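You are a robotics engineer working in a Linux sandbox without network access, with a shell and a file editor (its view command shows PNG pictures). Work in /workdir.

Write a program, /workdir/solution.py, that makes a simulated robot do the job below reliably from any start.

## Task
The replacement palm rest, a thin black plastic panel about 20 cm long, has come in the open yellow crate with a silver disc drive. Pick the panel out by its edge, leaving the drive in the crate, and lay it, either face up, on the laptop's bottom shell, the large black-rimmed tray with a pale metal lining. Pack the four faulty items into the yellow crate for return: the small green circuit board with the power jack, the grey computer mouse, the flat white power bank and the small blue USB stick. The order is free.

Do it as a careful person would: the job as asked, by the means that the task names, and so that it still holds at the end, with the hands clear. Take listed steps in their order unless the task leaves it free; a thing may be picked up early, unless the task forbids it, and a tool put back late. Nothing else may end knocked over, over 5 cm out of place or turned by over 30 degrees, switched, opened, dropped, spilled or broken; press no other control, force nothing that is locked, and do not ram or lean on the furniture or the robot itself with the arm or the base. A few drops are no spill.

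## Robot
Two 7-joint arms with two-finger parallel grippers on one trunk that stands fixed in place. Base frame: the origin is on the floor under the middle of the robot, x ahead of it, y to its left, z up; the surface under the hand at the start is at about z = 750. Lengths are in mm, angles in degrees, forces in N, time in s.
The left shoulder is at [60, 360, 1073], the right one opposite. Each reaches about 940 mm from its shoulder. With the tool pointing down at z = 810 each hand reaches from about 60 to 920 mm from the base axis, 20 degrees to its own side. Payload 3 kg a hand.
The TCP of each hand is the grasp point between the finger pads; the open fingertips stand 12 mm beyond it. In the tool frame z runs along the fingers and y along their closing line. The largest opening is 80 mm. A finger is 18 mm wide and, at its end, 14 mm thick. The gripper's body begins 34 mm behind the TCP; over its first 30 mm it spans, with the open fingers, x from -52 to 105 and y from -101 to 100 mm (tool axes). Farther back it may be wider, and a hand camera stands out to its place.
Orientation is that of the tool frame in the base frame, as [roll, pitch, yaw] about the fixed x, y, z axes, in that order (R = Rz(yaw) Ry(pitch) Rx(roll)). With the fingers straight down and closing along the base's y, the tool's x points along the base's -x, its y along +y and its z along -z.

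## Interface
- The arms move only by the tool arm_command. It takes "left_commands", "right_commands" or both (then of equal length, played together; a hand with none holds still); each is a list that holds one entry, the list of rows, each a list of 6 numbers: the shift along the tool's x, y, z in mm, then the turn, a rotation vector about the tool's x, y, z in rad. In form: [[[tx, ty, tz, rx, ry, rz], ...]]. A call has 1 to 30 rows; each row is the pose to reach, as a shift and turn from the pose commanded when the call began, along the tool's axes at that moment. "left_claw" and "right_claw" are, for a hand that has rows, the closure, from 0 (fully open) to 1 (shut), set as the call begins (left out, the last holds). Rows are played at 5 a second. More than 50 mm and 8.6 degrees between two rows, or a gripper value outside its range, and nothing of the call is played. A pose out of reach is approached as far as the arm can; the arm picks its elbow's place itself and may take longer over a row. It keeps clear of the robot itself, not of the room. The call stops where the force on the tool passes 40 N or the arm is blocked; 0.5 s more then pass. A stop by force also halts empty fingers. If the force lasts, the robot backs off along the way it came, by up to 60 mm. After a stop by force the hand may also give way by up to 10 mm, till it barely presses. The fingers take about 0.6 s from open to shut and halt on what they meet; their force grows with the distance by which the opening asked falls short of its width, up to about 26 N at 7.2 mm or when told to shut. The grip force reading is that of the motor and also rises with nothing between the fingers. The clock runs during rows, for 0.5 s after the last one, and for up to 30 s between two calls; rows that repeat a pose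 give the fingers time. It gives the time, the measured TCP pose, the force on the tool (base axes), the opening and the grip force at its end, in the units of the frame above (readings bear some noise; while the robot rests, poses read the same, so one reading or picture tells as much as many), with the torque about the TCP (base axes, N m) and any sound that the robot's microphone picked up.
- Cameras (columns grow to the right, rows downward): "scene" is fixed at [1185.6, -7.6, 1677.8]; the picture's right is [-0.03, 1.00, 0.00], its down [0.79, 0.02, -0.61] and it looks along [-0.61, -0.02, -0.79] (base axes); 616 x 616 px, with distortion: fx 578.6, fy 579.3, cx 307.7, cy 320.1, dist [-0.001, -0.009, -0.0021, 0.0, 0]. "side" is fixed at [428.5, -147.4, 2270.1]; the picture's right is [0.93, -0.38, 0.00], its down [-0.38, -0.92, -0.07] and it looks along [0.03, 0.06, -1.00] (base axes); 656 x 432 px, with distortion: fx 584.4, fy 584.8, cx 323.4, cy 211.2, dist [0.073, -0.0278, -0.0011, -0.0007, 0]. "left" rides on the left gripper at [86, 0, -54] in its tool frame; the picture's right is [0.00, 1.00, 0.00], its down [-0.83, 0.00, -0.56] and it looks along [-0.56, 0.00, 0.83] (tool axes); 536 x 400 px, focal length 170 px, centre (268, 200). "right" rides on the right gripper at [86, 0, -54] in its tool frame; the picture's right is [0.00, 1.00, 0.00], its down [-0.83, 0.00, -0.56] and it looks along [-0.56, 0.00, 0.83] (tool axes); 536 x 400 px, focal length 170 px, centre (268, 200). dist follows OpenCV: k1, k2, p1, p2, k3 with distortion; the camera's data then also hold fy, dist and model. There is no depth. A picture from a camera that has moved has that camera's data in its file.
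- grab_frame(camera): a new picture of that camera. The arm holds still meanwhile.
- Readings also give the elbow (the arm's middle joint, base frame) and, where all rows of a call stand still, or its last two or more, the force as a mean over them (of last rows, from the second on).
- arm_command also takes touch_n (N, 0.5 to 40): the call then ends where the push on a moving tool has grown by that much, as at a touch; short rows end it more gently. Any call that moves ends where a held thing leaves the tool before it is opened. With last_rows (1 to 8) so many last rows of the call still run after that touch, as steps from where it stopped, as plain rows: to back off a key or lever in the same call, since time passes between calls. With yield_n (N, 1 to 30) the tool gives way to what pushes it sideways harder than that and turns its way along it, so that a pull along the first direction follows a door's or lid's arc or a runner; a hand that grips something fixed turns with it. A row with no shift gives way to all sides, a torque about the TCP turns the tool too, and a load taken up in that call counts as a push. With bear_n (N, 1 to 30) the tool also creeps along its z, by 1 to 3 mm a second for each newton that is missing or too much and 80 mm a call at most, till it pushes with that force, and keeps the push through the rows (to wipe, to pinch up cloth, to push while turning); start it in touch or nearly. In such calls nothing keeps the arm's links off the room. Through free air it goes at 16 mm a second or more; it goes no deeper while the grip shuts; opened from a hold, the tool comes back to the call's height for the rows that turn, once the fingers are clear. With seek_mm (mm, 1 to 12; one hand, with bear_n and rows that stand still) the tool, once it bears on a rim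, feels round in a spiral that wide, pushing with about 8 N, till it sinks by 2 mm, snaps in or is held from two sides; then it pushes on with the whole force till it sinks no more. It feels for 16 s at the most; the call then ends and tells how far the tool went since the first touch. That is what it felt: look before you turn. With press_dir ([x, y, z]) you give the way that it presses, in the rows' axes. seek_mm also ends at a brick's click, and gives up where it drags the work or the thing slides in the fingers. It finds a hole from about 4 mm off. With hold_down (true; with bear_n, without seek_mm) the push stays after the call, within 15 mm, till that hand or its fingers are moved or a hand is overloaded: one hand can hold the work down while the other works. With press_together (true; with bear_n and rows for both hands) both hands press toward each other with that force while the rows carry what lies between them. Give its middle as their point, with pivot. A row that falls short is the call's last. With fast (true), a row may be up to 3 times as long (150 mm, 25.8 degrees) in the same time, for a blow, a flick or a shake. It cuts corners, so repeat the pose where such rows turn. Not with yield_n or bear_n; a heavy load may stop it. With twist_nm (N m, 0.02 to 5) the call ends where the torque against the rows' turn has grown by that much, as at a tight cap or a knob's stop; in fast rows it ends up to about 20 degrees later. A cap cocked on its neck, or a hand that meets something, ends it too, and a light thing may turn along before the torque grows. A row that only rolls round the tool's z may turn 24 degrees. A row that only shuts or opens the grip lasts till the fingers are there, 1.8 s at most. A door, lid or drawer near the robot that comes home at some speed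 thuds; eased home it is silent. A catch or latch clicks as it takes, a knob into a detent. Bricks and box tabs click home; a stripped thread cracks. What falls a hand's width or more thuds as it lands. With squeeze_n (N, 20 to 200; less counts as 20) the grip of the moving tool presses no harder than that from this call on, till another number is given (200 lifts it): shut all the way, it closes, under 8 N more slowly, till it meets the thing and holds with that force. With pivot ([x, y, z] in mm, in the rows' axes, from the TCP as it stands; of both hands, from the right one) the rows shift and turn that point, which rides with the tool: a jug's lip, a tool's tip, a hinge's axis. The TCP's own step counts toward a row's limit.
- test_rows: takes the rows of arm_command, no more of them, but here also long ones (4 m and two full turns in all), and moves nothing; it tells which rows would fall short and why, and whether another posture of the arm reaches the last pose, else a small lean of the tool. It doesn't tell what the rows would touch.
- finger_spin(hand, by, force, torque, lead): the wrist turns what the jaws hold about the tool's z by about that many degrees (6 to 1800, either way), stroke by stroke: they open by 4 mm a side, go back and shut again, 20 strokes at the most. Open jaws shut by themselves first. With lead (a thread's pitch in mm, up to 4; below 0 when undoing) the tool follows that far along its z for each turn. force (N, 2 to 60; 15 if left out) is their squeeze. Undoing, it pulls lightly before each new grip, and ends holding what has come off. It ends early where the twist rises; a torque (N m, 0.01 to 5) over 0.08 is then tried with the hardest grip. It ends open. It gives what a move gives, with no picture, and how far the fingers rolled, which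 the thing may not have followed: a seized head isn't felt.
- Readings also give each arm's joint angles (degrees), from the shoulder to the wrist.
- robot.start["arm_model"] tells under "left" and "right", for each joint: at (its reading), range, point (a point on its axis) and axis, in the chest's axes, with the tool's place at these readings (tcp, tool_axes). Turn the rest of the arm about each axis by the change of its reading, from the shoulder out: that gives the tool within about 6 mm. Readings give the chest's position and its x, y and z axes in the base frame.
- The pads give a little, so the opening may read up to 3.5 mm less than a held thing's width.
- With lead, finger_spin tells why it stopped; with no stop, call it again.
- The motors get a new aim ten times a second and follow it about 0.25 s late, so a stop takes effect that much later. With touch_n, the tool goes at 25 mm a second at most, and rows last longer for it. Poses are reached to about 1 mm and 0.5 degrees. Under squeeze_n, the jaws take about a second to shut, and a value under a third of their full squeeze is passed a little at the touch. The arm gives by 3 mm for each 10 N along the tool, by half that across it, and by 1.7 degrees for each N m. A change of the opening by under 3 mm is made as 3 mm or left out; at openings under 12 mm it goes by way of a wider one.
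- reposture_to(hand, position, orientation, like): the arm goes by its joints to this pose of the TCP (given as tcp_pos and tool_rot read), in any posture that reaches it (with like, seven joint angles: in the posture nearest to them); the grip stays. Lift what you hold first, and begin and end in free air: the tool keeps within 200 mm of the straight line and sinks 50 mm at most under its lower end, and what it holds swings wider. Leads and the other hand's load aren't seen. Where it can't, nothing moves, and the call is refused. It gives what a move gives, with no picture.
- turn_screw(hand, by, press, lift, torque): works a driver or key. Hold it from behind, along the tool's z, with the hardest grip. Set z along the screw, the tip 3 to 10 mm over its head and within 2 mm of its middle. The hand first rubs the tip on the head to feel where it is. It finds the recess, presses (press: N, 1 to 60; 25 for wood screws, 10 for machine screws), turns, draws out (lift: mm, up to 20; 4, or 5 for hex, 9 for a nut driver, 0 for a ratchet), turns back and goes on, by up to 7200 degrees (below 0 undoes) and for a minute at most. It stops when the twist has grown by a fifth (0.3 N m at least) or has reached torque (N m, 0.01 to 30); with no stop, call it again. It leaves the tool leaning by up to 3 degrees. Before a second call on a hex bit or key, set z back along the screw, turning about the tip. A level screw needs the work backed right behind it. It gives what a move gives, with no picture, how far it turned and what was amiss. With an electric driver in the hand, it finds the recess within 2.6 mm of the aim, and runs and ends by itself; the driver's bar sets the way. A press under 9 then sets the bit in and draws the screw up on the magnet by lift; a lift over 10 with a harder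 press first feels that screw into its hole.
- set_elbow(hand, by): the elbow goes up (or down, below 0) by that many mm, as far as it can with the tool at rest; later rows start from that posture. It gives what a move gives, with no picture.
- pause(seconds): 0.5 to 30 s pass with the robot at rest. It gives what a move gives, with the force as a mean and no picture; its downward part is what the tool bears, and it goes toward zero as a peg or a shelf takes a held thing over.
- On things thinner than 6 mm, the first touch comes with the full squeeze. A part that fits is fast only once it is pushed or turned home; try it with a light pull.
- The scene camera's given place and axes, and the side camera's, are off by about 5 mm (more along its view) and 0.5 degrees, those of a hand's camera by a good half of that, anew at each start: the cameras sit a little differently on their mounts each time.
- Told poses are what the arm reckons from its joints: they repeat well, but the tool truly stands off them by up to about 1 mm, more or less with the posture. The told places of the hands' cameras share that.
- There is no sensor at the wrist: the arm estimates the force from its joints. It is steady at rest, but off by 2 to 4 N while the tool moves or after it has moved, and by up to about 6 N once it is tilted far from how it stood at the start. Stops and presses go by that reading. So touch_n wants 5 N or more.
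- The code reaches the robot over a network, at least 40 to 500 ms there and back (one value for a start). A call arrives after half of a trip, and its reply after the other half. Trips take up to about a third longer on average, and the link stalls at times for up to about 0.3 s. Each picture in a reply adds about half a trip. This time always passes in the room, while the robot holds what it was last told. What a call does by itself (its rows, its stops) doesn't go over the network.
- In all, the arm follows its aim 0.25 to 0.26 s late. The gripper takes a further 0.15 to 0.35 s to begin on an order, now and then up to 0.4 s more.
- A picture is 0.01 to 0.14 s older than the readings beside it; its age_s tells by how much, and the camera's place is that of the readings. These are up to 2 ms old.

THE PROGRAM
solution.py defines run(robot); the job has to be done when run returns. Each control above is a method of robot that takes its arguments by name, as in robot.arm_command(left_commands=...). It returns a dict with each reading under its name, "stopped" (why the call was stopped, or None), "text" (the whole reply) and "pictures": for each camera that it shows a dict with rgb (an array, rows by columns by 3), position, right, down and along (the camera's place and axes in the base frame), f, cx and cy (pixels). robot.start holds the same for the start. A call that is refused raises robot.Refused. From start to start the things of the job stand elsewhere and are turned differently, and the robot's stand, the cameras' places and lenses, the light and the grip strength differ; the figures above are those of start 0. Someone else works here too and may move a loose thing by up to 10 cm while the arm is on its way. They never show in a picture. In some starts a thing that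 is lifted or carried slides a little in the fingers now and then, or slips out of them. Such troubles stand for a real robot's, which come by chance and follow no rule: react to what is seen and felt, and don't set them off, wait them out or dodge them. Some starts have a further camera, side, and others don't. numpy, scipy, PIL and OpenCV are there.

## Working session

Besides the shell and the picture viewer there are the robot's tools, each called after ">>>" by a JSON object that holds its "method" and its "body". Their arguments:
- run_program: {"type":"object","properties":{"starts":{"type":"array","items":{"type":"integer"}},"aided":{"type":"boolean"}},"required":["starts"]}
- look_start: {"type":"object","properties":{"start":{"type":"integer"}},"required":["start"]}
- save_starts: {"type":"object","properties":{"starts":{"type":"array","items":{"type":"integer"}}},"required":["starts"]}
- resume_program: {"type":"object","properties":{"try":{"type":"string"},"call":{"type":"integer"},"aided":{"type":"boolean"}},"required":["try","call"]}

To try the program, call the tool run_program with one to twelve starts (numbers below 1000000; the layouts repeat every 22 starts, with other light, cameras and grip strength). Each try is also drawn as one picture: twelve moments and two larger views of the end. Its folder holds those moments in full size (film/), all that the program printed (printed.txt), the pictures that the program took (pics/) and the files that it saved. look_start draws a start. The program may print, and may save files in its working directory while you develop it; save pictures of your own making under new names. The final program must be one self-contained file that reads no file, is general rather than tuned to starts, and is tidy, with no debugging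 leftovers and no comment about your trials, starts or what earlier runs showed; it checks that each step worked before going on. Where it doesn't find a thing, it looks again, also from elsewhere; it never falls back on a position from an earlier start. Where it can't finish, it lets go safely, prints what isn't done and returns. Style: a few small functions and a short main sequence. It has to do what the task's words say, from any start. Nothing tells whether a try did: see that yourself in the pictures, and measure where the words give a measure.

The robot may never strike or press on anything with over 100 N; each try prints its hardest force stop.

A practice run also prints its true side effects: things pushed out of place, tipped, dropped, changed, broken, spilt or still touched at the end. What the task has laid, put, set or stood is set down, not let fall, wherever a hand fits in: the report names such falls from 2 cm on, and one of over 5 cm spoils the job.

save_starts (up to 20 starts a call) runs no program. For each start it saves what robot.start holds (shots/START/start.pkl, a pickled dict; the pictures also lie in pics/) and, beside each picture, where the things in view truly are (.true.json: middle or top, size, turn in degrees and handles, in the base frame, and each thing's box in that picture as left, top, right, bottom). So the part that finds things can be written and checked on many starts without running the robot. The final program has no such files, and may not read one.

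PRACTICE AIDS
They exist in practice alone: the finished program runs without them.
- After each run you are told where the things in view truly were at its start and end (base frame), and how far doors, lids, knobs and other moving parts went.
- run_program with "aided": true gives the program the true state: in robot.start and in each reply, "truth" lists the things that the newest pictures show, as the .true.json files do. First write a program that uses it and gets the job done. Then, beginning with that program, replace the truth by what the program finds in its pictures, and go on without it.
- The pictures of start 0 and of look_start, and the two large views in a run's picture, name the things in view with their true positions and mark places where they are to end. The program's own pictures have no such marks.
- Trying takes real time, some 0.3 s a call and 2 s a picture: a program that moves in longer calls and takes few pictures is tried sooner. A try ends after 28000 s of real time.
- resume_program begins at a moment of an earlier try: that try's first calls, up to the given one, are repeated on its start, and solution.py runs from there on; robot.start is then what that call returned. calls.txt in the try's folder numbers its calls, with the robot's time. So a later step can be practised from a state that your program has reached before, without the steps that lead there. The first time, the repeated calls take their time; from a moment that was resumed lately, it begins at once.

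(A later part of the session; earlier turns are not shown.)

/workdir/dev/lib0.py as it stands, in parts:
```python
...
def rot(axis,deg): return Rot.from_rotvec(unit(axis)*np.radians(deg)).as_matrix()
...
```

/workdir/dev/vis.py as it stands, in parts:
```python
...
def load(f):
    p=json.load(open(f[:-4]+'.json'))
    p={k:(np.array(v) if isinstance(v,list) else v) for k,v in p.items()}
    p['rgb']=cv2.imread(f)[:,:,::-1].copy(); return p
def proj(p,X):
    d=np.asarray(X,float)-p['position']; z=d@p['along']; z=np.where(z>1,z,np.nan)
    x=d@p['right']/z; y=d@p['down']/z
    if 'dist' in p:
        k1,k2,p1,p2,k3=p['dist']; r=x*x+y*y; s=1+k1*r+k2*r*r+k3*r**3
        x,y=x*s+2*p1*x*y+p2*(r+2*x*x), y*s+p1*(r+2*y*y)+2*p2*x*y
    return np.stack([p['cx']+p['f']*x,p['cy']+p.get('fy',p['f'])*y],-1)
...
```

```bash
cd /workdir && cat dev/e1.py && cat dev/vis.py dev/mont.py dev/tab.py mk
```

```text
def run(robot):
    b=Bot(robot); T=b.truth(); D={'start':{k:v for k,v in robot.start.items() if k!='pictures'},'views':[]}
    b.say=lambda h,tag='': (print('STOP',tag,b.last['stopped'][:60]) if b.last['stopped'] else None)
    def snap(h,tag):
        p=dict(b.shot(h)); p.update(hand=h,tag=tag,tool=b.pose(h),truth=b.truth(b.seen)); D['views'].append(p)
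    C=np.array(T['parts bin']['centre']); C[2]=850
    for h,o,s in (('right','left',-1),('left','right',1)):
        b.move(o,[400,-s*480,1130],down(0))
        b.look(h,[450,s*290,750],450,84,0); snap(h,'over')
        b.look(h,C,320,66,s*10); snap(h,'c1')
        b.look(h,C,320,80,-s*50); snap(h,'c2')
        b.look(h,C,340,56,-s*95); snap(h,'c3')
        if s<0:
            S=np.array(T['laptop bottom shell']['centre']); b.look(h,S,380,62,15); snap(h,'shell')
        for n in (['computer mouse'] if s<0 else ['usb stick','power jack board','power bank']):
            c=np.array(T[n]['centre']); b.look(h,c,290,76,0); snap(h,n)
    pickle.dump(D,open('data.pkl','wb'))
import cv2,json,numpy as np
def load(f):
    p=json.load(open(f[:-4]+'.json'))
    p={k:(np.array(v) if isinstance(v,list) else v) for k,v in p.items()}
    p['rgb']=cv2.imread(f)[:,:,::-1].copy(); return p
def proj(p,X):
    d=np.asarray(X,float)-p['position']; z=d@p['along']; z=np.where(z>1,z,np.nan)
    x=d@p['right']/z; y=d@p['down']/z
    if 'dist' in p:
        k1,k2,p1,p2,k3=p['dist']; r=x*x+y*y; s=1+k1*r+k2*r*r+k3*r**3
        x,y=x*s+2*p1*x*y+p2*(r+2*x*x), y*s+p1*(r+2*y*y)+2*p2*x*y
    return np.stack([p['cx']+p['f']*x,p['cy']+p.get('fy',p['f'])*y],-1)
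def plane(p,o,u,v,ur,vr,s=3,grid=20):
    a,b=np.meshgrid(np.arange(ur[0],ur[1],1/s),np.arange(vr[0],vr[1],1/s))
    X=np.asarray(o,float)+a[...,None]*np.asarray(u,float)+b[...,None]*np.asarray(v,float)
    m=np.nan_to_num(proj(p,X),nan=-9).astype(np.float32)-0.5
    im=cv2.remap(p['rgb'][:,:,::-1].copy(),m[...,0],m[...,1],cv2.INTER_CUBIC)
    if grid:
        o2=im.copy()
        for g in range(-1000,1000,grid):
            x=int((g-ur[0])*s); y=int((g-vr[0])*s)
            cv2.line(o2,(x,0),(x,9999),(255,255,0),1); cv2.line(o2,(0,y),(9999,y),(255,255,0),1)
        im=cv2.addWeighted(im,.75,o2,.25,0)
        for g in range(-1000,1000,grid):
            x=int((g-ur[0])*s); y=int((g-vr[0])*s)
            cv2.putText(im,str(g),(x-10,10),0,.35,(0,0,255)); cv2.putText(im,str(g),(0,y+4),0,.35,(0,0,255))
    return im
import sys,cv2,numpy as np,glob
# usage: mont.py out cols scale files...
out,cols,sc=sys.argv[1],int(sys.argv[2]),float(sys.argv[3])
ims=[]
for f in sys.argv[4:]:
    im=cv2.imread(f); im=cv2.resize(im,None,fx=sc,fy=sc,interpolation=cv2.INTER_CUBIC if sc>1 else cv2.INTER_AREA)
    cv2.putText(im,f.split('/')[-1][:-4],(4,14),0,0.5,(0,0,255),1); ims.append(im)
H=max(i.shape[0] for i in ims);W=max(i.shape[1] for i in ims)
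ims=[cv2.copyMakeBorder(i,0,H-i.shape[0],0,W-i.shape[1],0) for i in ims]
while len(ims)%cols: ims.append(ims[0]*0)
cv2.imwrite('/workdir/v/'+out+'.png',np.vstack([np.hstack(ims[i:i+cols]) for i in range(0,len(ims),cols)]))
import json,glob,pickle,sys
import numpy as np
def truth(s):
    T={}
    for f in glob.glob(f'/workdir/shots/{s}/pics/*.true.json'):
        for t in json.load(open(f))['things']: T.setdefault(t['name'],t)
    return T
if __name__=='__main__':
  for n in ['parts bin','palm rest','disc drive','laptop bottom shell','power bank','power jack board','computer mouse','usb stick']:
    print(n)
    for s in range(24):
        t=truth(s).get(n)
        print('  ',s,t and (t['centre'],t['size'],t['yaw'],t['tilt'],t['foot_top_z']))
#!/bin/bash
cd /workdir; cat "$@" > solution.py
```

```bash
cd /workdir && cat > dev/ds.py <<'E'
import pickle,glob,numpy as np,cv2
def data(s):
    f=glob.glob(f'/workdir/runs/01[56]_start{s}/data.pkl')[0]
    return pickle.load(open(f,'rb'))
def sheet(ims,out,cols,sc=1,labels=None):
    o=[]
    for i,im in enumerate(ims):
        im=np.ascontiguousarray(im)
        if im.ndim==2: im=cv2.cvtColor(np.clip(im,0,255).astype(np.uint8),cv2.COLOR_GRAY2RGB)
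        im=np.clip(im,0,255).astype(np.uint8)
        if sc!=1: im=cv2.resize(im,None,fx=sc,fy=sc,interpolation=cv2.INTER_CUBIC if sc>1 else cv2.INTER_AREA)
        im=im.copy()
        if labels: cv2.putText(im,str(labels[i]),(4,14),0,0.5,(255,0,0),1)
        o.append(im)
    H=max(i.shape[0] for i in o);W=max(i.shape[1] for i in o)
    o=[cv2.copyMakeBorder(i,0,H-i.shape[0],0,W-i.shape[1],0) for i in o]
    while len(o)%cols: o.append(o[0]*0)
    cv2.imwrite('/workdir/v/'+out+'.png',np.vstack([np.hstack(o[i:i+cols]) for i in range(0,len(o),cols)])[:,:,::-1])
E
cd dev && python -c "
from ds import *
D=data(44)
print(D['start'].keys())
for t in D['start']['truth']: print(t)
v=D['views'][0]; print({k:(x if k not in('rgb','truth') else 0) for k,x in v.items()})
sheet([v['rgb'] for v in D['views'][:12]],'a',3,1,[v['hand']+' '+v['tag'] for v in D['views']])
"
```

```text
dict_keys(['stopped', 'text', 'time', 'left_tcp_pos', 'left_tool_rot', 'left_contact_force', 'left_wrist_torque', 'left_gripper_width', 'left_finger_force', 'left_joint angles', 'left_elbow', 'right_tcp_pos', 'right_tool_rot', 'right_contact_force', 'right_wrist_torque', 'right_gripper_width', 'right_finger_force', 'right_joint angles', 'right_elbow', 'chest position', 'chest axes', 'truth', 'arm_model'])
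{'name': 'palm rest', 'centre': [460.0, -50.0, 881.0], 'size': [178.0, 204.0, 13.0], 'yaw': 180.0, 'tilt': 0, 'foot_top_z': [875.0, 888.0]}
{'name': 'laptop bottom shell', 'centre': [831.0, -17.0, 775.0], 'size': [337.0, 237.0, 19.0], 'yaw': 90.0, 'tilt': 0, 'foot_top_z': [766.0, 785.0]}
{'name': 'power bank', 'centre': [554.0, 332.0, 758.0], 'size': [68.0, 140.0, 16.0], 'yaw': -73.0, 'tilt': 0, 'foot_top_z': [750.0, 766.0]}
{'name': 'parts bin', 'centre': [524.0, -16.0, 812.0], 'size': [150.0, 235.0, 125.0], 'yaw': -130.0, 'tilt': 0, 'foot_top_z': [750.0, 875.0], 'handles': [[437.0, 58.0, 815.0]]}
{'name': 'power jack board', 'centre': [392.0, 188.0, 757.0], 'size': [60.0, 40.0, 15.0], 'yaw': 86.0, 'tilt': 0, 'foot_top_z': [750.0, 765.0]}
{'name': 'computer mouse', 'centre': [456.0, -447.0, 769.0], 'size': [63.0, 112.0, 38.0], 'yaw': -24.0, 'tilt': 0, 'foot_top_z': [750.0, 788.0]}
{'name': 'usb stick', 'centre': [561.0, 195.0, 754.0], 'size': [58.0, 18.0, 9.0], 'yaw': 17.0, 'tilt': 0, 'foot_top_z': [750.0, 759.0]}
{'name': 'disc drive tray', 'centre': [452.0, -69.0, 889.0], 'handles': [[464.0, -123.0, 892.0]], 'moves': 'slides', 'axis': [0.12, -0.99, 0.0], 'now': 0.0, 'shut_open': [0.0, 95.0]}
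{'name': 'disc drive', 'centre': [456.0, -58.0, 890.0], 'size': [128.0, 126.0, 13.0], 'yaw': -173.0, 'tilt': 0, 'foot_top_z': [884.0, 897.0]}
{'name': 'soldering iron cord', 'centre': [832.0, -277.0, 777.0], 'corners': [[662.0, -288.0, 753.0], [715.0, -471.0, 848.0], [1091.0, -264.0, 758.0], [1029.0, -169.0, 769.0]], 'top_z': 872.0}
{'name': 'tweezers leg', 'centre': [652.0, 253.0, 754.0], 'moves': 'turns', 'axis': [0.0, 0.0, -1.0], 'pivot': [655.0, 200.0, 754.0], 'now': -0.0, 'shut_open': [0.0, 6.0]}
{'name': 'tweezers', 'centre': [658.0, 256.0, 754.0], 'size': [128.0, 8.0, 8.0], 'yaw': 90.0, 'tilt': 0, 'foot_top_z': [750.0, 758.0]}
{'name': 'soldering iron plug', 'centre': [715.0, -470.0, 807.0], 'size': [34.0, 22.0, 62.0], 'yaw': 90.0, 'tilt': 0, 'foot_top_z': [776.0, 838.0]}
{'name': 'steel parts dish', 'centre': [730.0, 300.0, 759.0], 'size': [110.0, 75.0, 18.0], 'yaw': 86.0, 'tilt': 0, 'foot_top_z': [750.0, 768.0]}
{'name': 'laptop display', 'centre': [846.0, -31.0, 758.0], 'size': [337.0, 248.0, 16.0], 'yaw': 90.0, 'tilt': 0, 'foot_top_z': [750.0, 766.0]}
{'name': 'display hinge rail', 'centre': [891.0, -215.0, 754.0], 'size': [260.0, 16.0, 8.0], 'yaw': 177.0, 'tilt': 0, 'foot_top_z': [750.0, 758.0]}
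{'position': array([ 403.4, -289.6, 1198.4]), 'right': array([ 4.0e-04,  1.0e+00, -3.2e-03]), 'down': array([ 9.941e-01, -1.000e-04,  1.084e-01]), 'along': array([ 0.1084, -0.0033, -0.9941]), 'f': 170.0, 'cx': 268.0, 'cy': 200.0, 'age_s': 0.032, 'rgb': 0, 'hand': 'right', 'tag': 'over', 'tool': (array([ 453.4, -290.2, 1110.4]), array([[-8.83765630e-01, -1.79769555e-16, -4.67929814e-01],
       [-1.08230075e-16,  1.00000000e+00, -1.79769555e-16],
       [ 4.67929814e-01, -1.08230075e-16, -8.83765630e-01]])), 'truth': 0}
```

View /workdir/v/a.png

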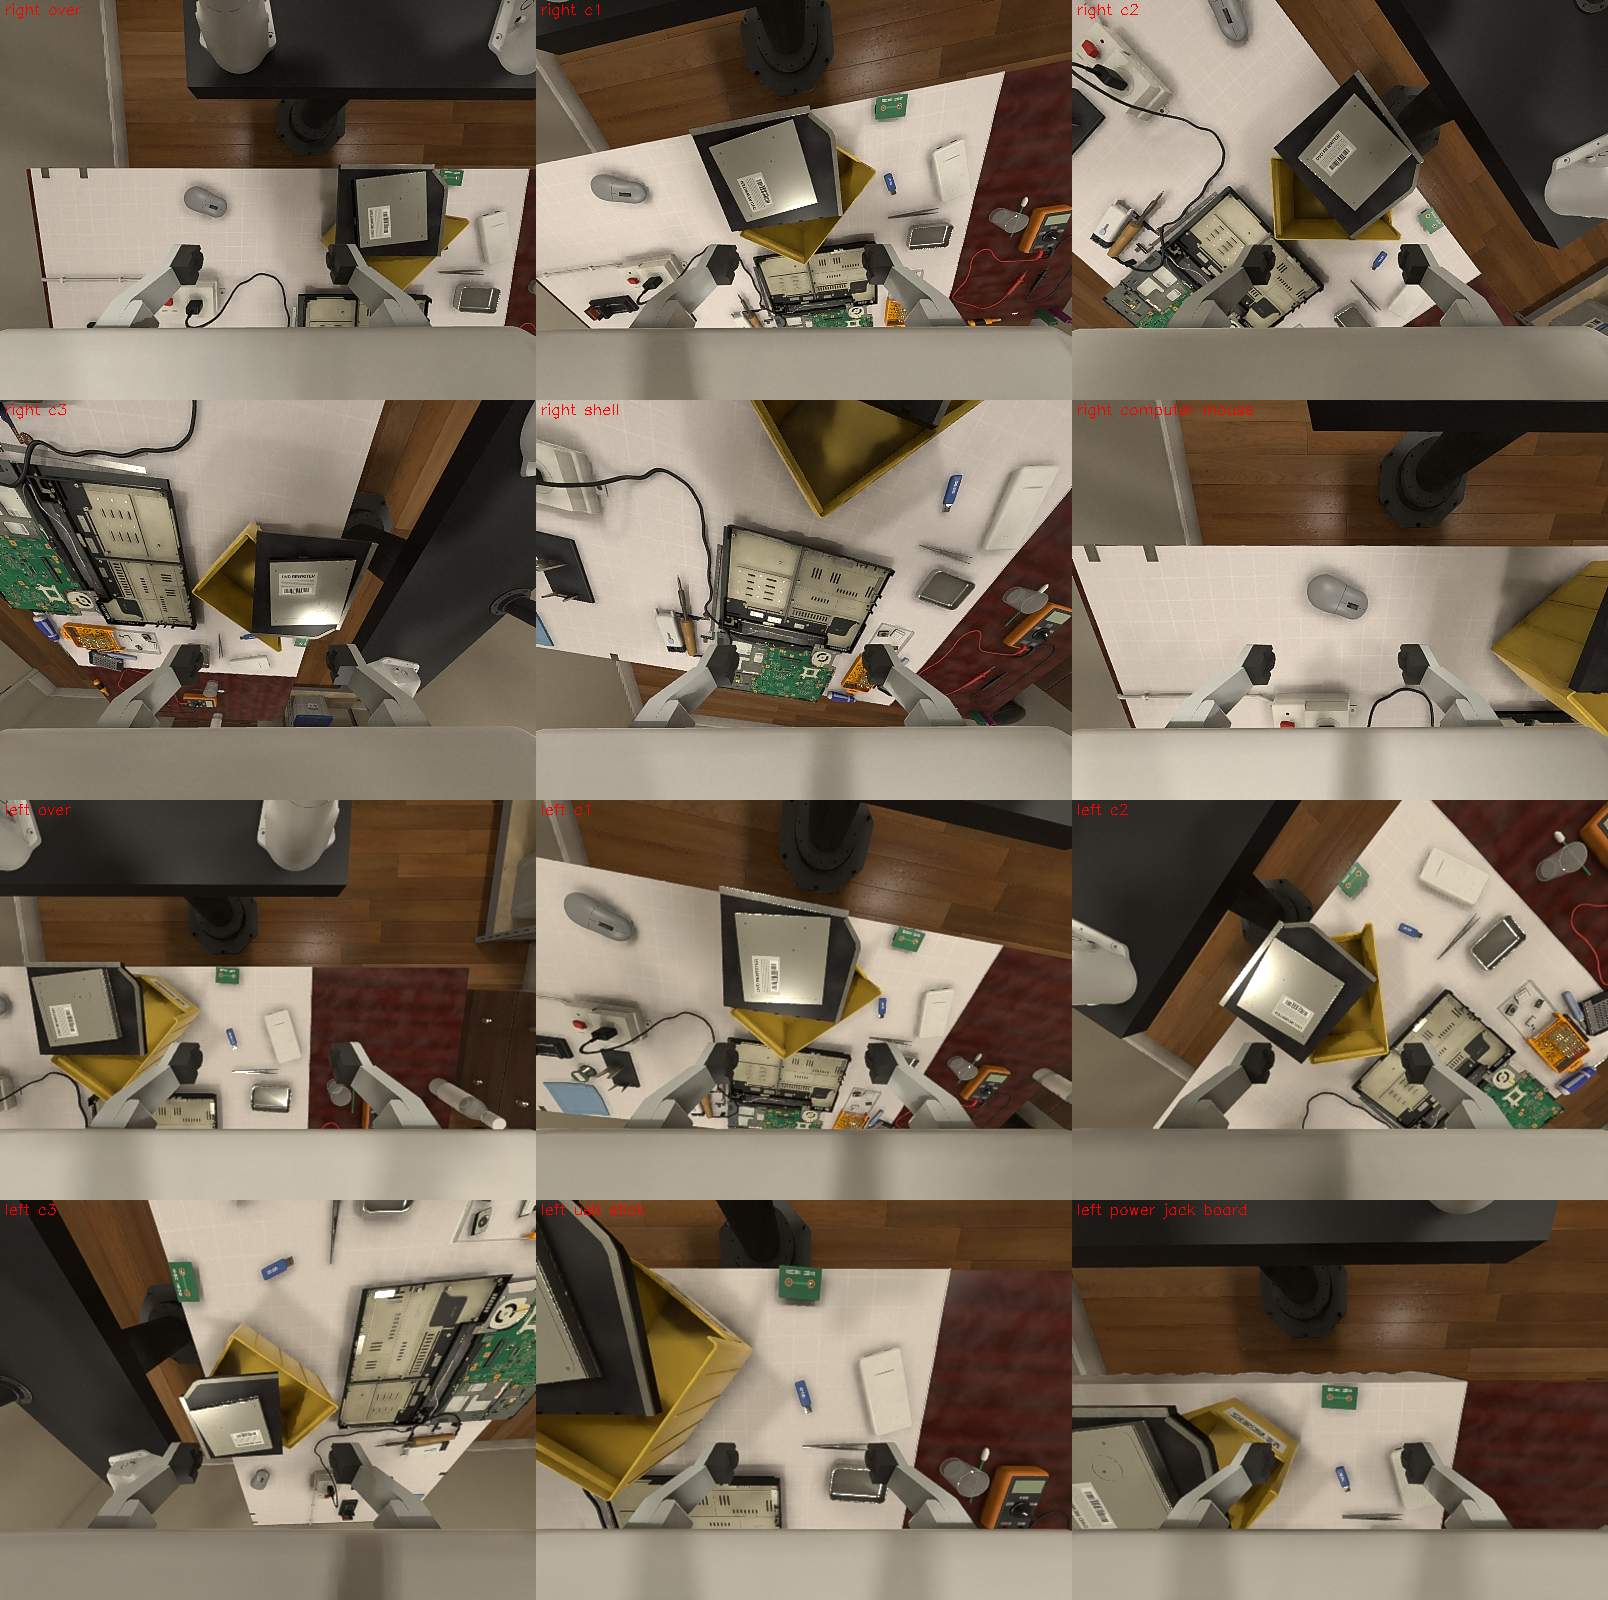

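```bash
cd /workdir/dev && python -c "
from ds import *
ims=[];lab=[]
for s in (45,54,55,56,59,60,63):
    D=data(s)
    for i in (1,2,3,7,8,9):
        v=D['views'][i]; ims.append(v['rgb'][20:320,118:418]); lab.append(f'{s%22} '+v['hand'][0]+v['tag'])
sheet(ims,'a',6,1,lab)
"
```

```text
(no output)
```

View /workdir/v/a.png

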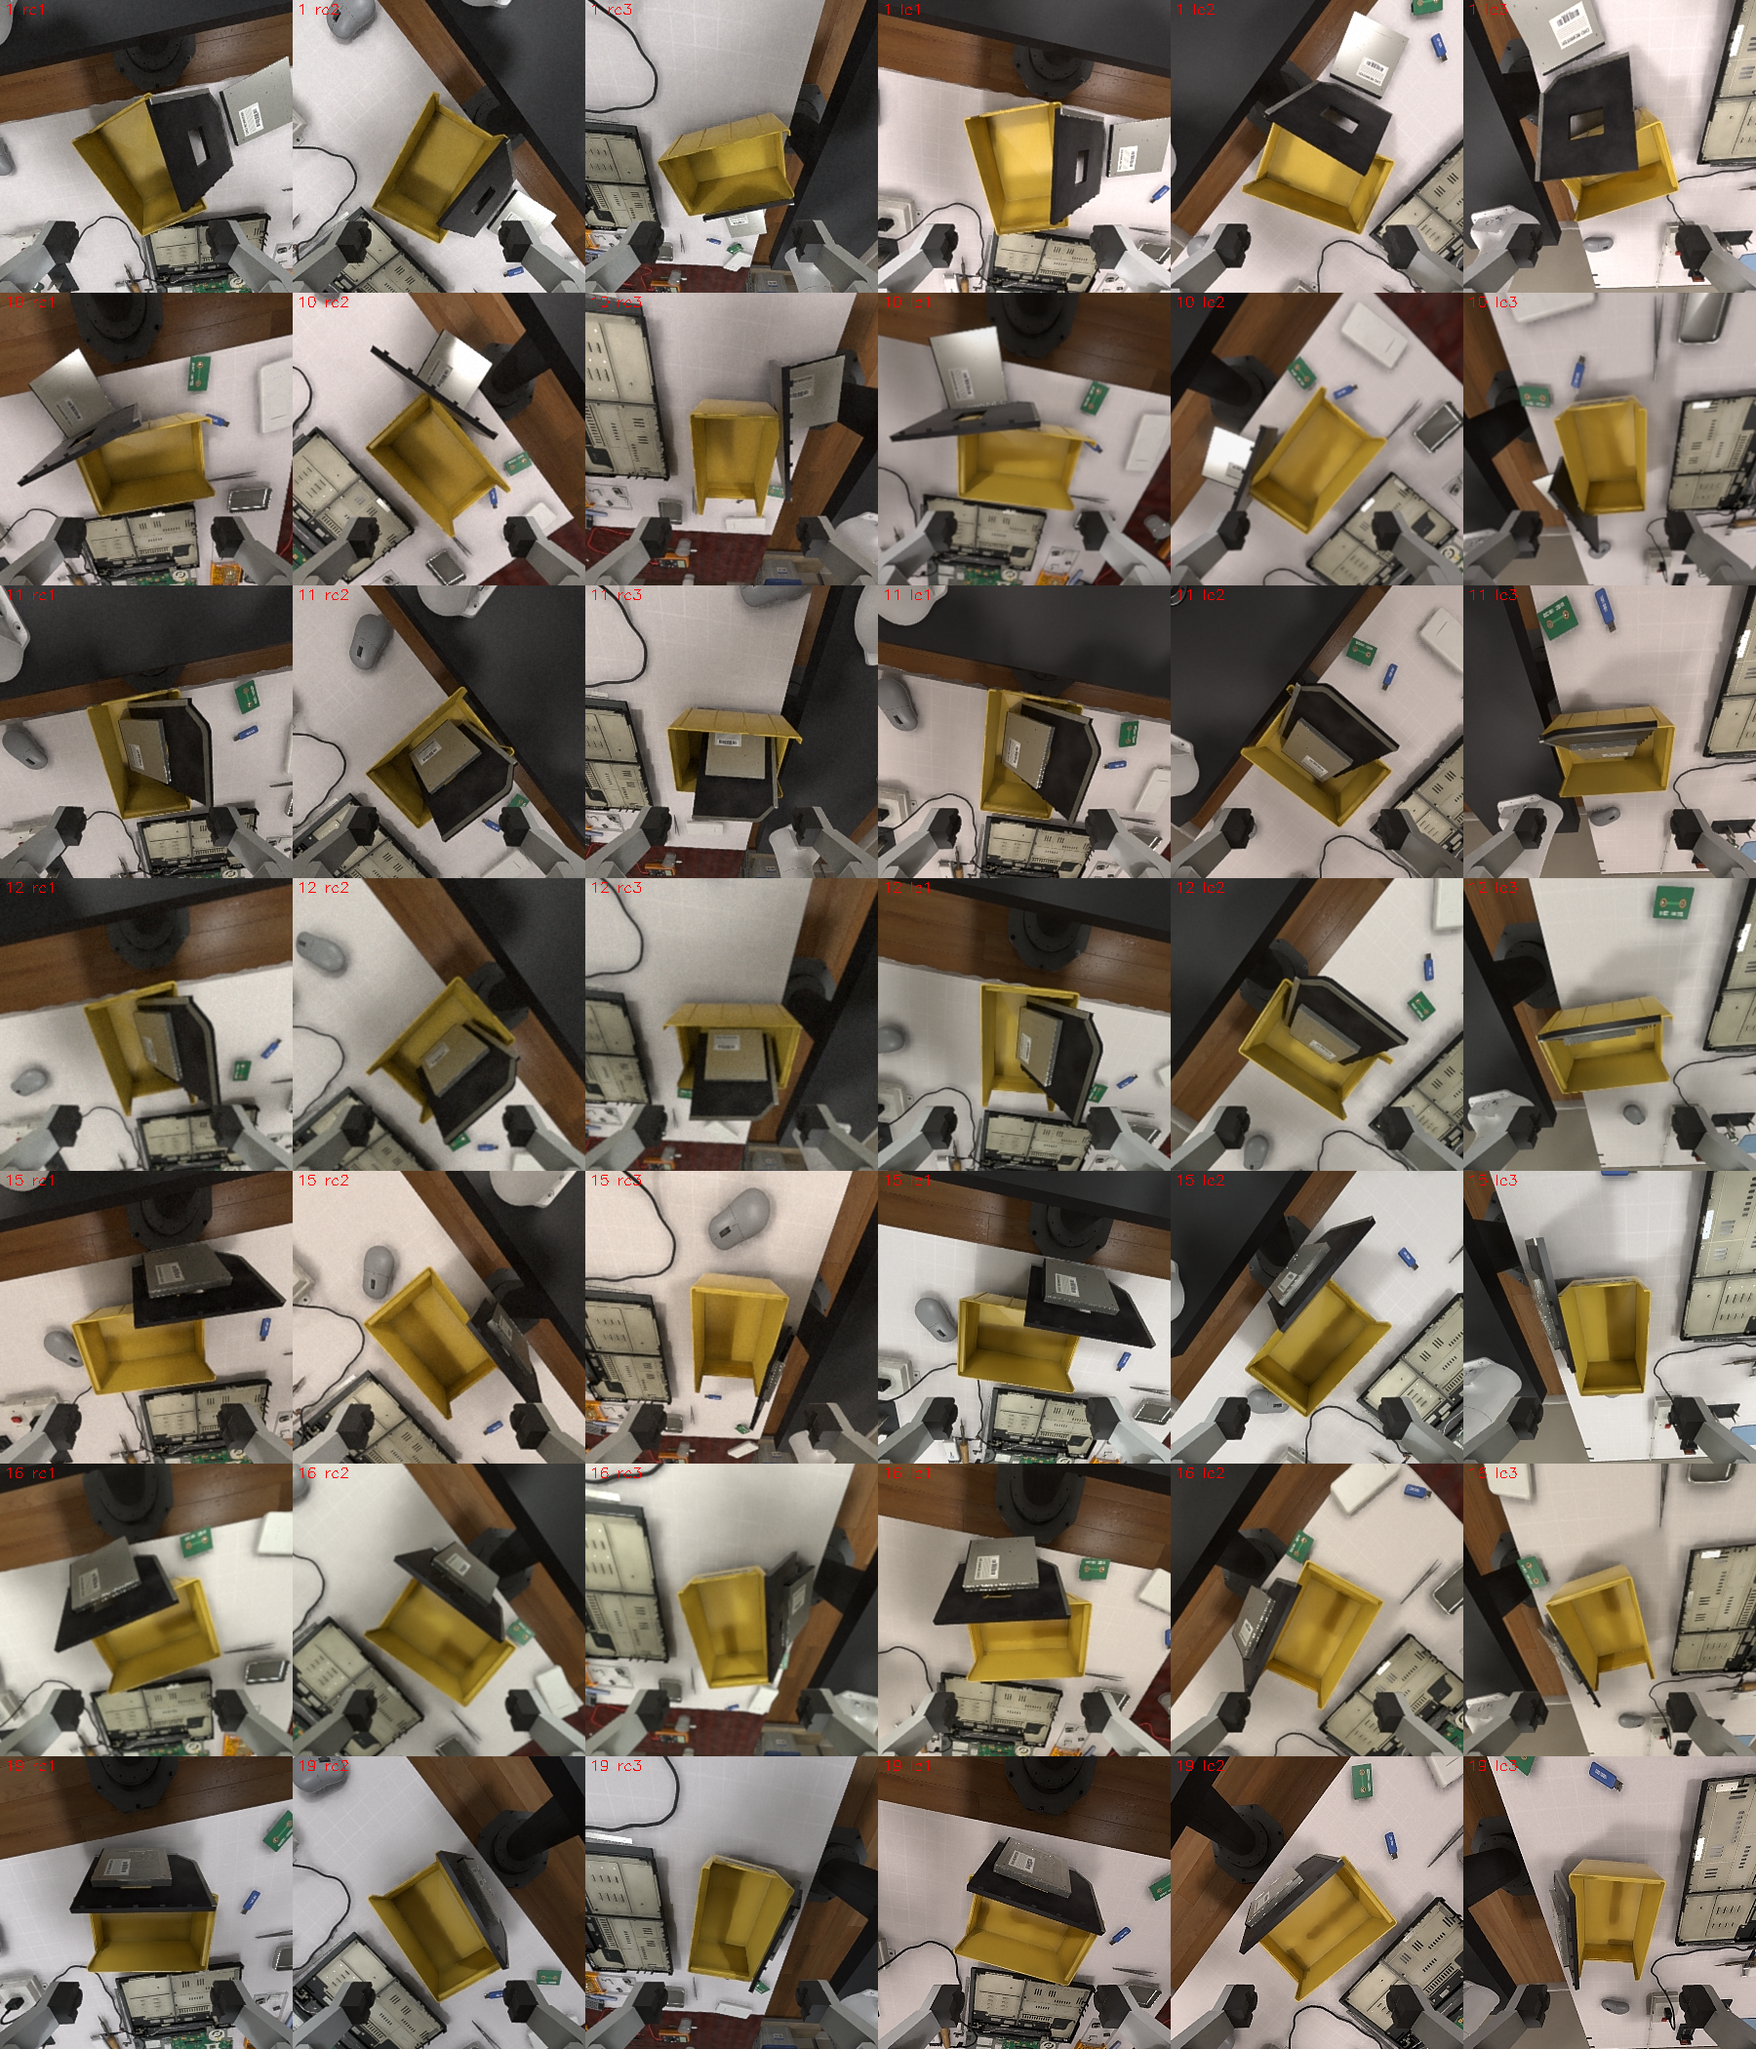

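```bash
cd /workdir/dev && cat >> ds.py <<'E'
from vis import proj
from lib0 import *
def T(D): 
    t={x['name']:x for x in D['start']['truth']}
    for v in D['views']:
        for k,x in v['truth'].items(): t.setdefault(k,x)
    return t
def crop(v,c,r=90,s=4):
    u=proj(v,c).round().astype(int); M=np.array([[s,0,-(u[0]-r)*s+(s-1)/2],[0,s,-(u[1]-r)*s+(s-1)/2]],float)
    im=cv2.warpAffine(v['rgb'],M,(2*r*s,2*r*s),flags=cv2.INTER_CUBIC)
    w=dict(v); w.update(f=v['f']*s,cx=(v['cx']-u[0]+r)*s,cy=(v['cy']-u[1]+r)*s,rgb=im); return w
def wire(w,segs,col=(0,255,255)):
    for a,b in segs:
        p=proj(w,np.array([a,b]))-0.5
        if np.isfinite(p).all(): cv2.line(w['rgb'],tuple((p[0]*16).astype(int).tolist()),tuple((p[1]*16).astype(int).tolist()),col,1,cv2.LINE_AA,4)
def boxsegs(lo,hi):
    import itertools
    P=list(itertools.product(*zip(lo,hi))); return np.array([(a,b) for a in P for b in P if a<b and sum(x!=y for x,y in zip(a,b))==1],float)
E
python -c "
from ds import *
ims=[]
for s,idx in ((63,(1,2,3)),(63,(7,8,9)),(59,(3,8,9))):
    D=data(s); t=T(D)['parts bin']; c=np.array(t['centre']); c[2]=0; R=rot(Z,t['yaw'])
    for i in idx:
        w=crop(D['views'][i],c+[0,0,830],80,4)
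        wire(w,boxsegs((-75,-117.5,750),(75,117.5,875))@R.T+c)
        ims.append(w['rgb'])
sheet(ims,'a',3)
"
```

```text
(no output)
```

View /workdir/v/a.png

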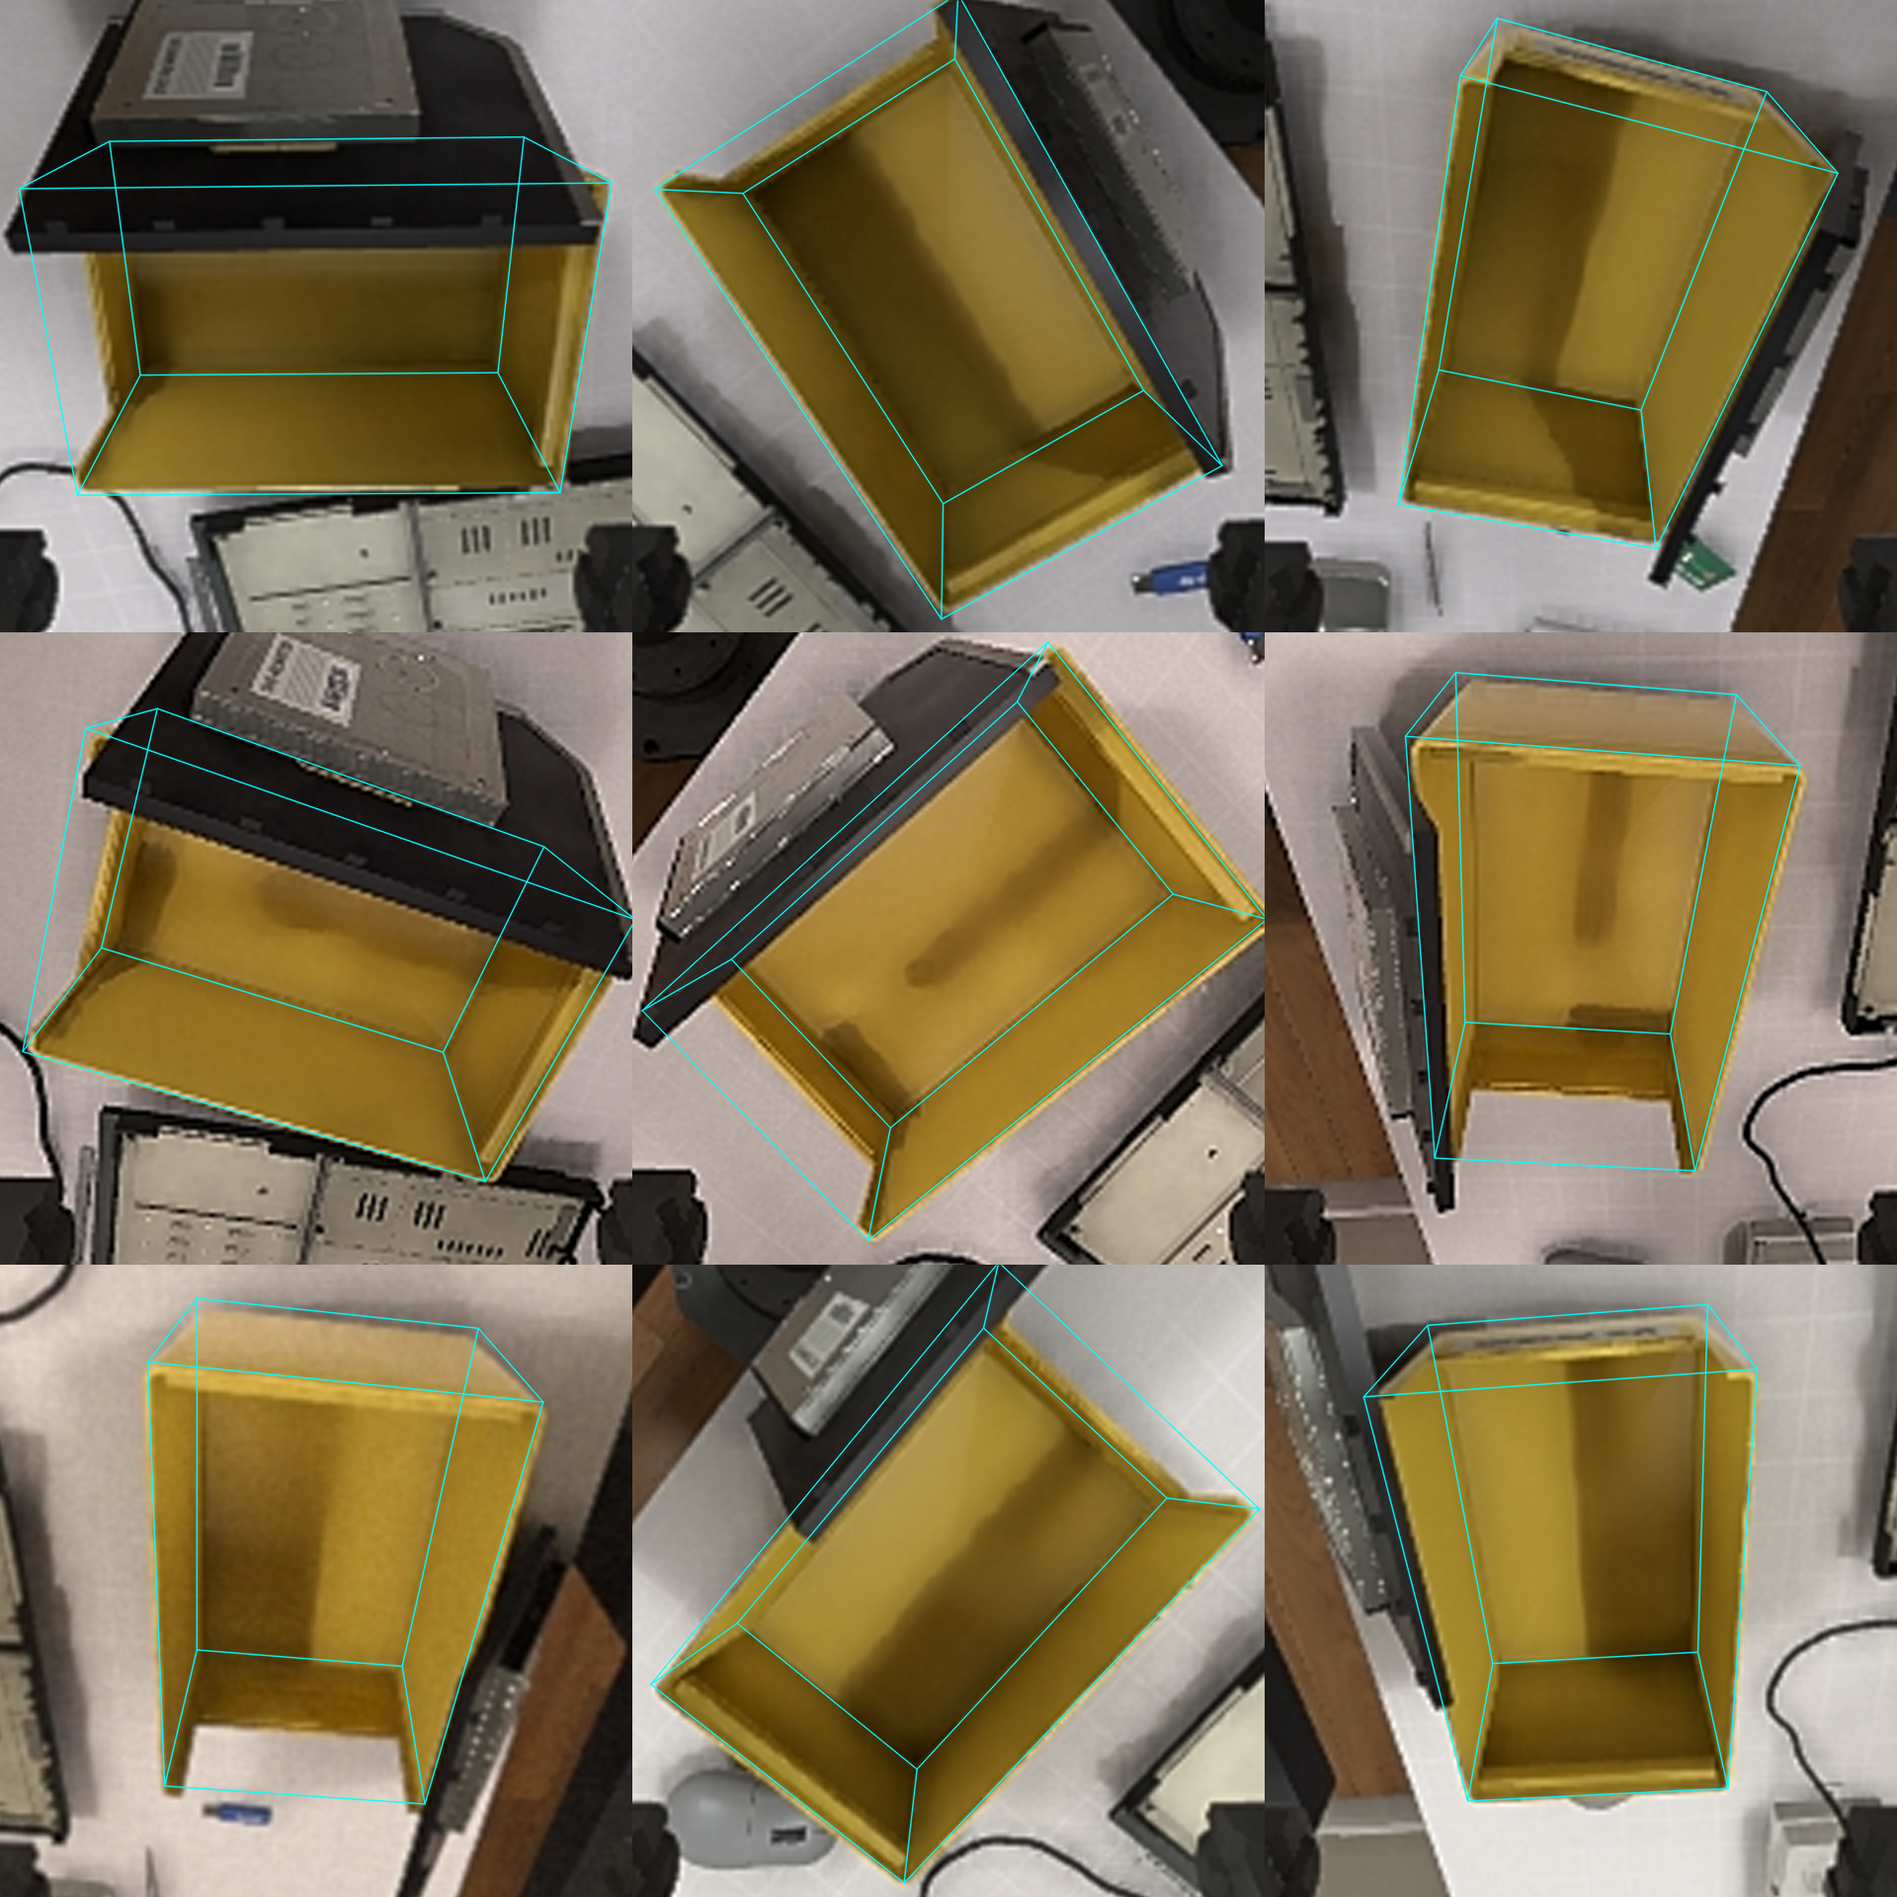

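```bash
cd /workdir && mkdir -p src && cat > src/a_geom.py <<'E'
"""Lay the palm rest on the laptop shell and pack the four faulty items into the crate.

Lengths are in mm and angles in degrees, in the robot's base frame unless stated otherwise.
"""
import itertools
from dataclasses import dataclass

import cv2
import numpy as np
from scipy import ndimage, optimize
from scipy.spatial.transform import Rotation

HANDS = ('left', 'right')
X, Y, Z = np.eye(3)
TABLE = 750.0


# ---------------------------------------------------------------- geometry

def unit(v):
    return v / np.linalg.norm(v, axis=-1, keepdims=True)


def heading(yaw):
    return np.array([np.cos(np.radians(yaw)), np.sin(np.radians(yaw)), 0.0])


def turn(axis, angle):
    return Rotation.from_rotvec(np.radians(angle) * np.asarray(axis, float)).as_matrix()


def pose(position=(0, 0, 0), axes=np.eye(3)):
    T = np.eye(4)
    T[:3, :3], T[:3, 3] = axes, position
    return T


def spin(axis, angle):
    return pose(axes=turn(axis, angle))


def inverse(T):
    return pose(-T[:3, 3] @ T[:3, :3], T[:3, :3].T)


def apply(T, points):
    return np.asarray(points, float) @ T[:3, :3].T + T[:3, 3]


def nudge(step):
    """The pose of a shift and a rotation vector, six numbers in mm and degrees."""
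    return pose(step[:3], turn(step[3:], 1))


def offset(A, B):
    """The shift and rotation vector that lead from A to B, in A's axes."""
    D = inverse(A) @ B
    return np.r_[D[:3, 3], Rotation.from_matrix(D[:3, :3]).as_rotvec(degrees=True)]


def grid(*axes):
    return np.stack(np.meshgrid(*axes, indexing='ij'), -1).astype(float)

E
cat > src/b_view.py <<'E'

# ---------------------------------------------------------------- pictures

class View:
    """A picture from a hand camera, with its place and its colours relative to the bench mat."""

    def __init__(self, picture, hand, mount):
        self.hand, self.rgb, self.focal = hand, np.asarray(picture['rgb']), picture['f']
        self.centre = np.array([picture['cx'], picture['cy']]) - 0.5
        self.told = pose(picture['position'], np.column_stack([picture[k] for k in ('right', 'down', 'along')]))
        self.pose = self.told @ nudge(mount)
        self.clear = np.ones(self.rgb.shape[:2], np.float32)
        self.clear[320:] = self.clear[238:, 100:212] = self.clear[238:, 318:450] = self.clear[280:, 60:480] = 0

    def project(self, points):
        local = (points - self.pose[:3, 3]) @ self.pose[:3, :3]
        return self.centre + self.focal * local[..., :2] / np.maximum(local[..., 2:], 1e-3)

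    def sight(self, pixels):
        """Directions of the pixels' rays in the camera's axes."""
        flat = (pixels - self.centre) / self.focal
        return unit(np.concatenate([flat, np.ones_like(flat[..., :1])], -1))

    def sample(self, image, points):
        pixels = np.clip(self.project(points), -9, 9999).astype(np.float32)
        return cv2.remap(image, pixels, None, cv2.INTER_LINEAR)


def matches(a, b):
    """Pixel pairs that show the same corners on the bench in two views."""
    cell = 1.5
    plane = grid(np.arange(200, 1050, cell), np.arange(-650, 650, cell), [TABLE + 15])[:, :, 0]
    shared = cv2.erode(a.sample(a.clear, plane) * b.sample(b.clear, plane), np.ones((21, 21))) > 0.99
    tops = []
    for view in (a, b):
        grey = np.log(view.sample(view.rgb.mean(2).astype(np.float32), plane) + 20)
        detail = cv2.GaussianBlur(grey, None, 1) - cv2.GaussianBlur(grey, None, 6)
        tops.append(np.clip(128 + 200 * detail, 0, 255).astype(np.uint8))
    first = cv2.goodFeaturesToTrack(tops[0], 300, 0.03, 8, mask=shared.astype(np.uint8), blockSize=7)
    if first is None:
        return np.zeros((2, 0, 2))
    second, _, unlike = cv2.calcOpticalFlowPyrLK(*tops, first, None, winSize=(17, 17), maxLevel=2)
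    back = cv2.calcOpticalFlowPyrLK(*tops[::-1], second, None, winSize=(17, 17), maxLevel=2)[0]
    good = (np.linalg.norm(back - first, axis=2) < 0.4) & (np.linalg.norm(second - first, axis=2) < 14) & (unlike < 22)
    return np.array([view.project(plane[0, 0] + cell * spots[good] @ [Y, X]) for view, spots in ((a, first), (b, second))])


def calibrate(views):
    """How each hand's camera truly sits on its mount: the rays to matched corners have to meet."""
    pairs = [(a, b, *matches(a, b)) for a, b in itertools.combinations(views, 2)]
    pairs = [(a, b, a.sight(p), b.sight(q)) for a, b, p, q in pairs if len(p) >= 8]

    def misses(mounts):
        fix = {hand: nudge(mount) for hand, mount in zip(HANDS, mounts.reshape(2, 6))}
        out = [mounts / np.tile([2, 2, 3, 0.25, 0.25, 0.25], 2)]
        for a, b, p, q in pairs:
            A, B = a.told @ fix[a.hand], b.told @ fix[b.hand]
            out.append(unit(np.cross(p @ A[:3, :3].T, q @ B[:3, :3].T)) @ (B - A)[:3, 3])
        return np.concatenate(out)

    fit = optimize.least_squares(misses, np.zeros(12), loss='soft_l1', f_scale=0.7)
    calibrate.info = (len(fit.fun), np.median(abs(misses(np.zeros(12)))), np.median(abs(fit.fun)))
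    return dict(zip(HANDS, fit.x.reshape(2, 6)))

E
cat > dev/t1.py <<'E'
import sys,time,pickle
from ds import data,T,np
exec(open('../src/a_geom.py').read()+open('../src/b_view.py').read())
np.set_printoptions(precision=2,suppress=True,linewidth=200)
M={}
for s in range(44,66):
    D=data(s); V=[View(v,v['hand'],np.zeros(6)) for v in D['views']]
    t=time.time(); m=calibrate(V); i=calibrate.info; M[s]=m
    m2=calibrate([v for v,w in zip(V,D['views']) if w['tag'] in('over','c1','c2','c3')])
    print(s,round(time.time()-t,1),np.array(i),m['left'],m['right'],(m2['left']-m['left'])[:3],(m2['right']-m['right'])[:3])
pickle.dump(M,open('mounts.pkl','wb'))
E
cd dev && python t1.py
```

```text
44 11.3 [642.     1.7    0.41] [ 1.7   3.69 -1.15 -0.06 -0.15  0.1 ] [ 1.77  1.58 -4.52  0.18  0.29  0.02] [ 0.24 -0.02 -0.26] [-0.76 -0.17 -0.25]
45 12.0 [972.     3.67   0.36] [ 0.08  1.15  5.65 -0.02 -0.   -0.4 ] [ 2.91  2.85  1.03 -0.33 -0.07  0.19] [-0.17  0.19  0.14] [ 0.08  0.37 -0.01]
46 10.1 [732.     3.67   0.4 ] [ 0.63 -0.29 -3.21  0.4   0.16 -0.17] [-1.28  0.21 -6.52  0.38 -0.14 -0.21] [ 0.05  0.36 -0.49] [ 0.28  0.02 -0.42]
47 11.1 [553.     3.87   0.33] [-1.12  6.3   1.93 -0.07  0.04 -0.17] [ 1.69  1.69 -5.89 -0.01 -0.2  -0.02] [0.18 0.08 4.75] [-0.64 -0.06  4.84]
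48 11.5 [641.     2.29   0.51] [ 2.56 -0.37  1.92  0.04  0.01 -0.35] [ 2.    1.39 -1.41  0.    0.36  0.17] [-0.04 -0.19 -1.43] [-0.08  0.46 -1.43]
49 11.6 [640.     2.02   0.45] [-1.64 -0.71 -7.07 -0.36  0.11  0.  ] [-1.87  2.68 -1.18 -0.07  0.31  0.04] [ 1.38  0.74 -3.19] [-1.46  0.8  -2.64]
50 11.0 [550.     2.03   0.44] [-2.19 -1.74  5.23 -0.13  0.15 -0.26] [-2.1  -1.3   1.02 -0.41 -0.01 -0.2 ] [ 0.12  0.23 -0.66] [-0.23  1.35 -0.76]
51 9.9 [576.    2.5   0.4] [ 2.35  3.89 -8.67  0.29 -0.14 -0.11] [-1.43  3.07 -2.04  0.01  0.12  0.11] [-0.64 -0.8   0.82] [ 0.32 -0.46  0.81]
52 10.8 [587.     4.48   0.48] [-2.54 -0.4   4.8   0.22  0.01 -0.03] [-0.22  3.68 -0.91 -0.33 -0.06 -0.1 ] [-0.04 -1.94 -1.08] [-0.83  0.25 -0.66]
53 9.8 [445.     1.79   0.55] [-0.46 -0.4   1.34  0.07 -0.5  -0.12] [ 0.5   0.14 -3.72 -0.07  0.08 -0.2 ] [-0.89  0.41 -2.31] [-1.17  0.54 -2.69]
54 10.2 [953.     1.79   0.51] [ 4.15  2.55 -5.41 -0.17  0.   -0.04] [-1.63  2.21 -4.13  0.16  0.05  0.14] [0.07 0.89 0.37] [-0.4   0.55  0.21]
55 8.8 [638.     2.02   0.33] [ 0.67 -0.73 -0.25 -0.08 -0.29 -0.16] [-0.52  0.13 -4.74  0.18  0.09 -0.12] [-0.03  0.15 -1.55] [ 0.48  0.28 -1.31]
56 9.4 [477.     1.79   0.46] [ 1.03 -1.82  2.21 -0.02  0.13 -0.11] [-0.49 -1.38  0.74  0.26  0.1  -0.03] [-0.37  1.39  0.03] [-0.01  0.63  0.24]
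57 8.2 [464.     0.98   0.47] [-1.11 -0.46  4.35  0.17  0.15 -0.12] [-1.54  0.06 -0.56  0.16  0.12 -0.05] [ 0.26  0.14 -0.5 ] [ 0.71 -0.   -0.84]
58 9.1 [750.     2.15   0.36] [ 2.5  -4.74  0.09 -0.23 -0.01  0.01] [-0.91  1.38  3.77 -0.14  0.07  0.16] [-0.05  0.75 -0.66] [-0.15  0.51 -0.66]
59 9.5 [779.     2.66   0.6 ] [ 0.98 -2.47  2.87  0.07  0.14  0.11] [-2.88 -2.88 10.35  0.05  0.14  0.03] [  0.38   1.36 -10.41] [  0.84   1.61 -10.43]
60 10.5 [701.     1.51   0.49] [ 2.96 -3.35 -1.34 -0.08 -0.08  0.  ] [-1.08 -0.64  2.9  -0.   -0.18  0.11] [-0.14 -0.35 -1.62] [ 0.17  0.45 -1.33]
61 11.2 [834.     1.54   0.38] [ 0.16 -2.58 -4.14 -0.28 -0.11  0.16] [ 4.04  1.22 -5.05 -0.17 -0.04  0.12] [ 0.03 -0.01  0.28] [0.26 0.28 0.16]
62 11.1 [613.     2.84   0.45] [ 0.11 -0.5   3.13  0.12  0.46  0.36] [-4.65 -2.35  8.13  0.25  0.01 -0.05] [ 0.46  1.38 -1.21] [ 1.35  1.28 -1.42]
63 11.0 [763.     2.82   0.48] [-2.15 -1.35  3.91 -0.06 -0.17 -0.09] [ 0.91 -0.01  1.8  -0.3  -0.05  0.43] [-0.44  0.42 -0.57] [-0.6  -0.01 -0.92]
64 10.9 [540.     1.48   0.42] [-0.27  0.02  0.35  0.05 -0.11  0.04] [-2.05  1.76 -0.85  0.06  0.23  0.13] [-0.82  0.83 -2.02] [ 0.57 -0.14 -1.36]
65 11.4 [730.     1.7    0.41] [ 2.2   0.23 -7.57 -0.11 -0.06 -0.04] [ 1.56 -2.23  0.09 -0.06  0.18  0.21] [0.51 0.71 0.96] [0.13 0.49 0.93]
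```

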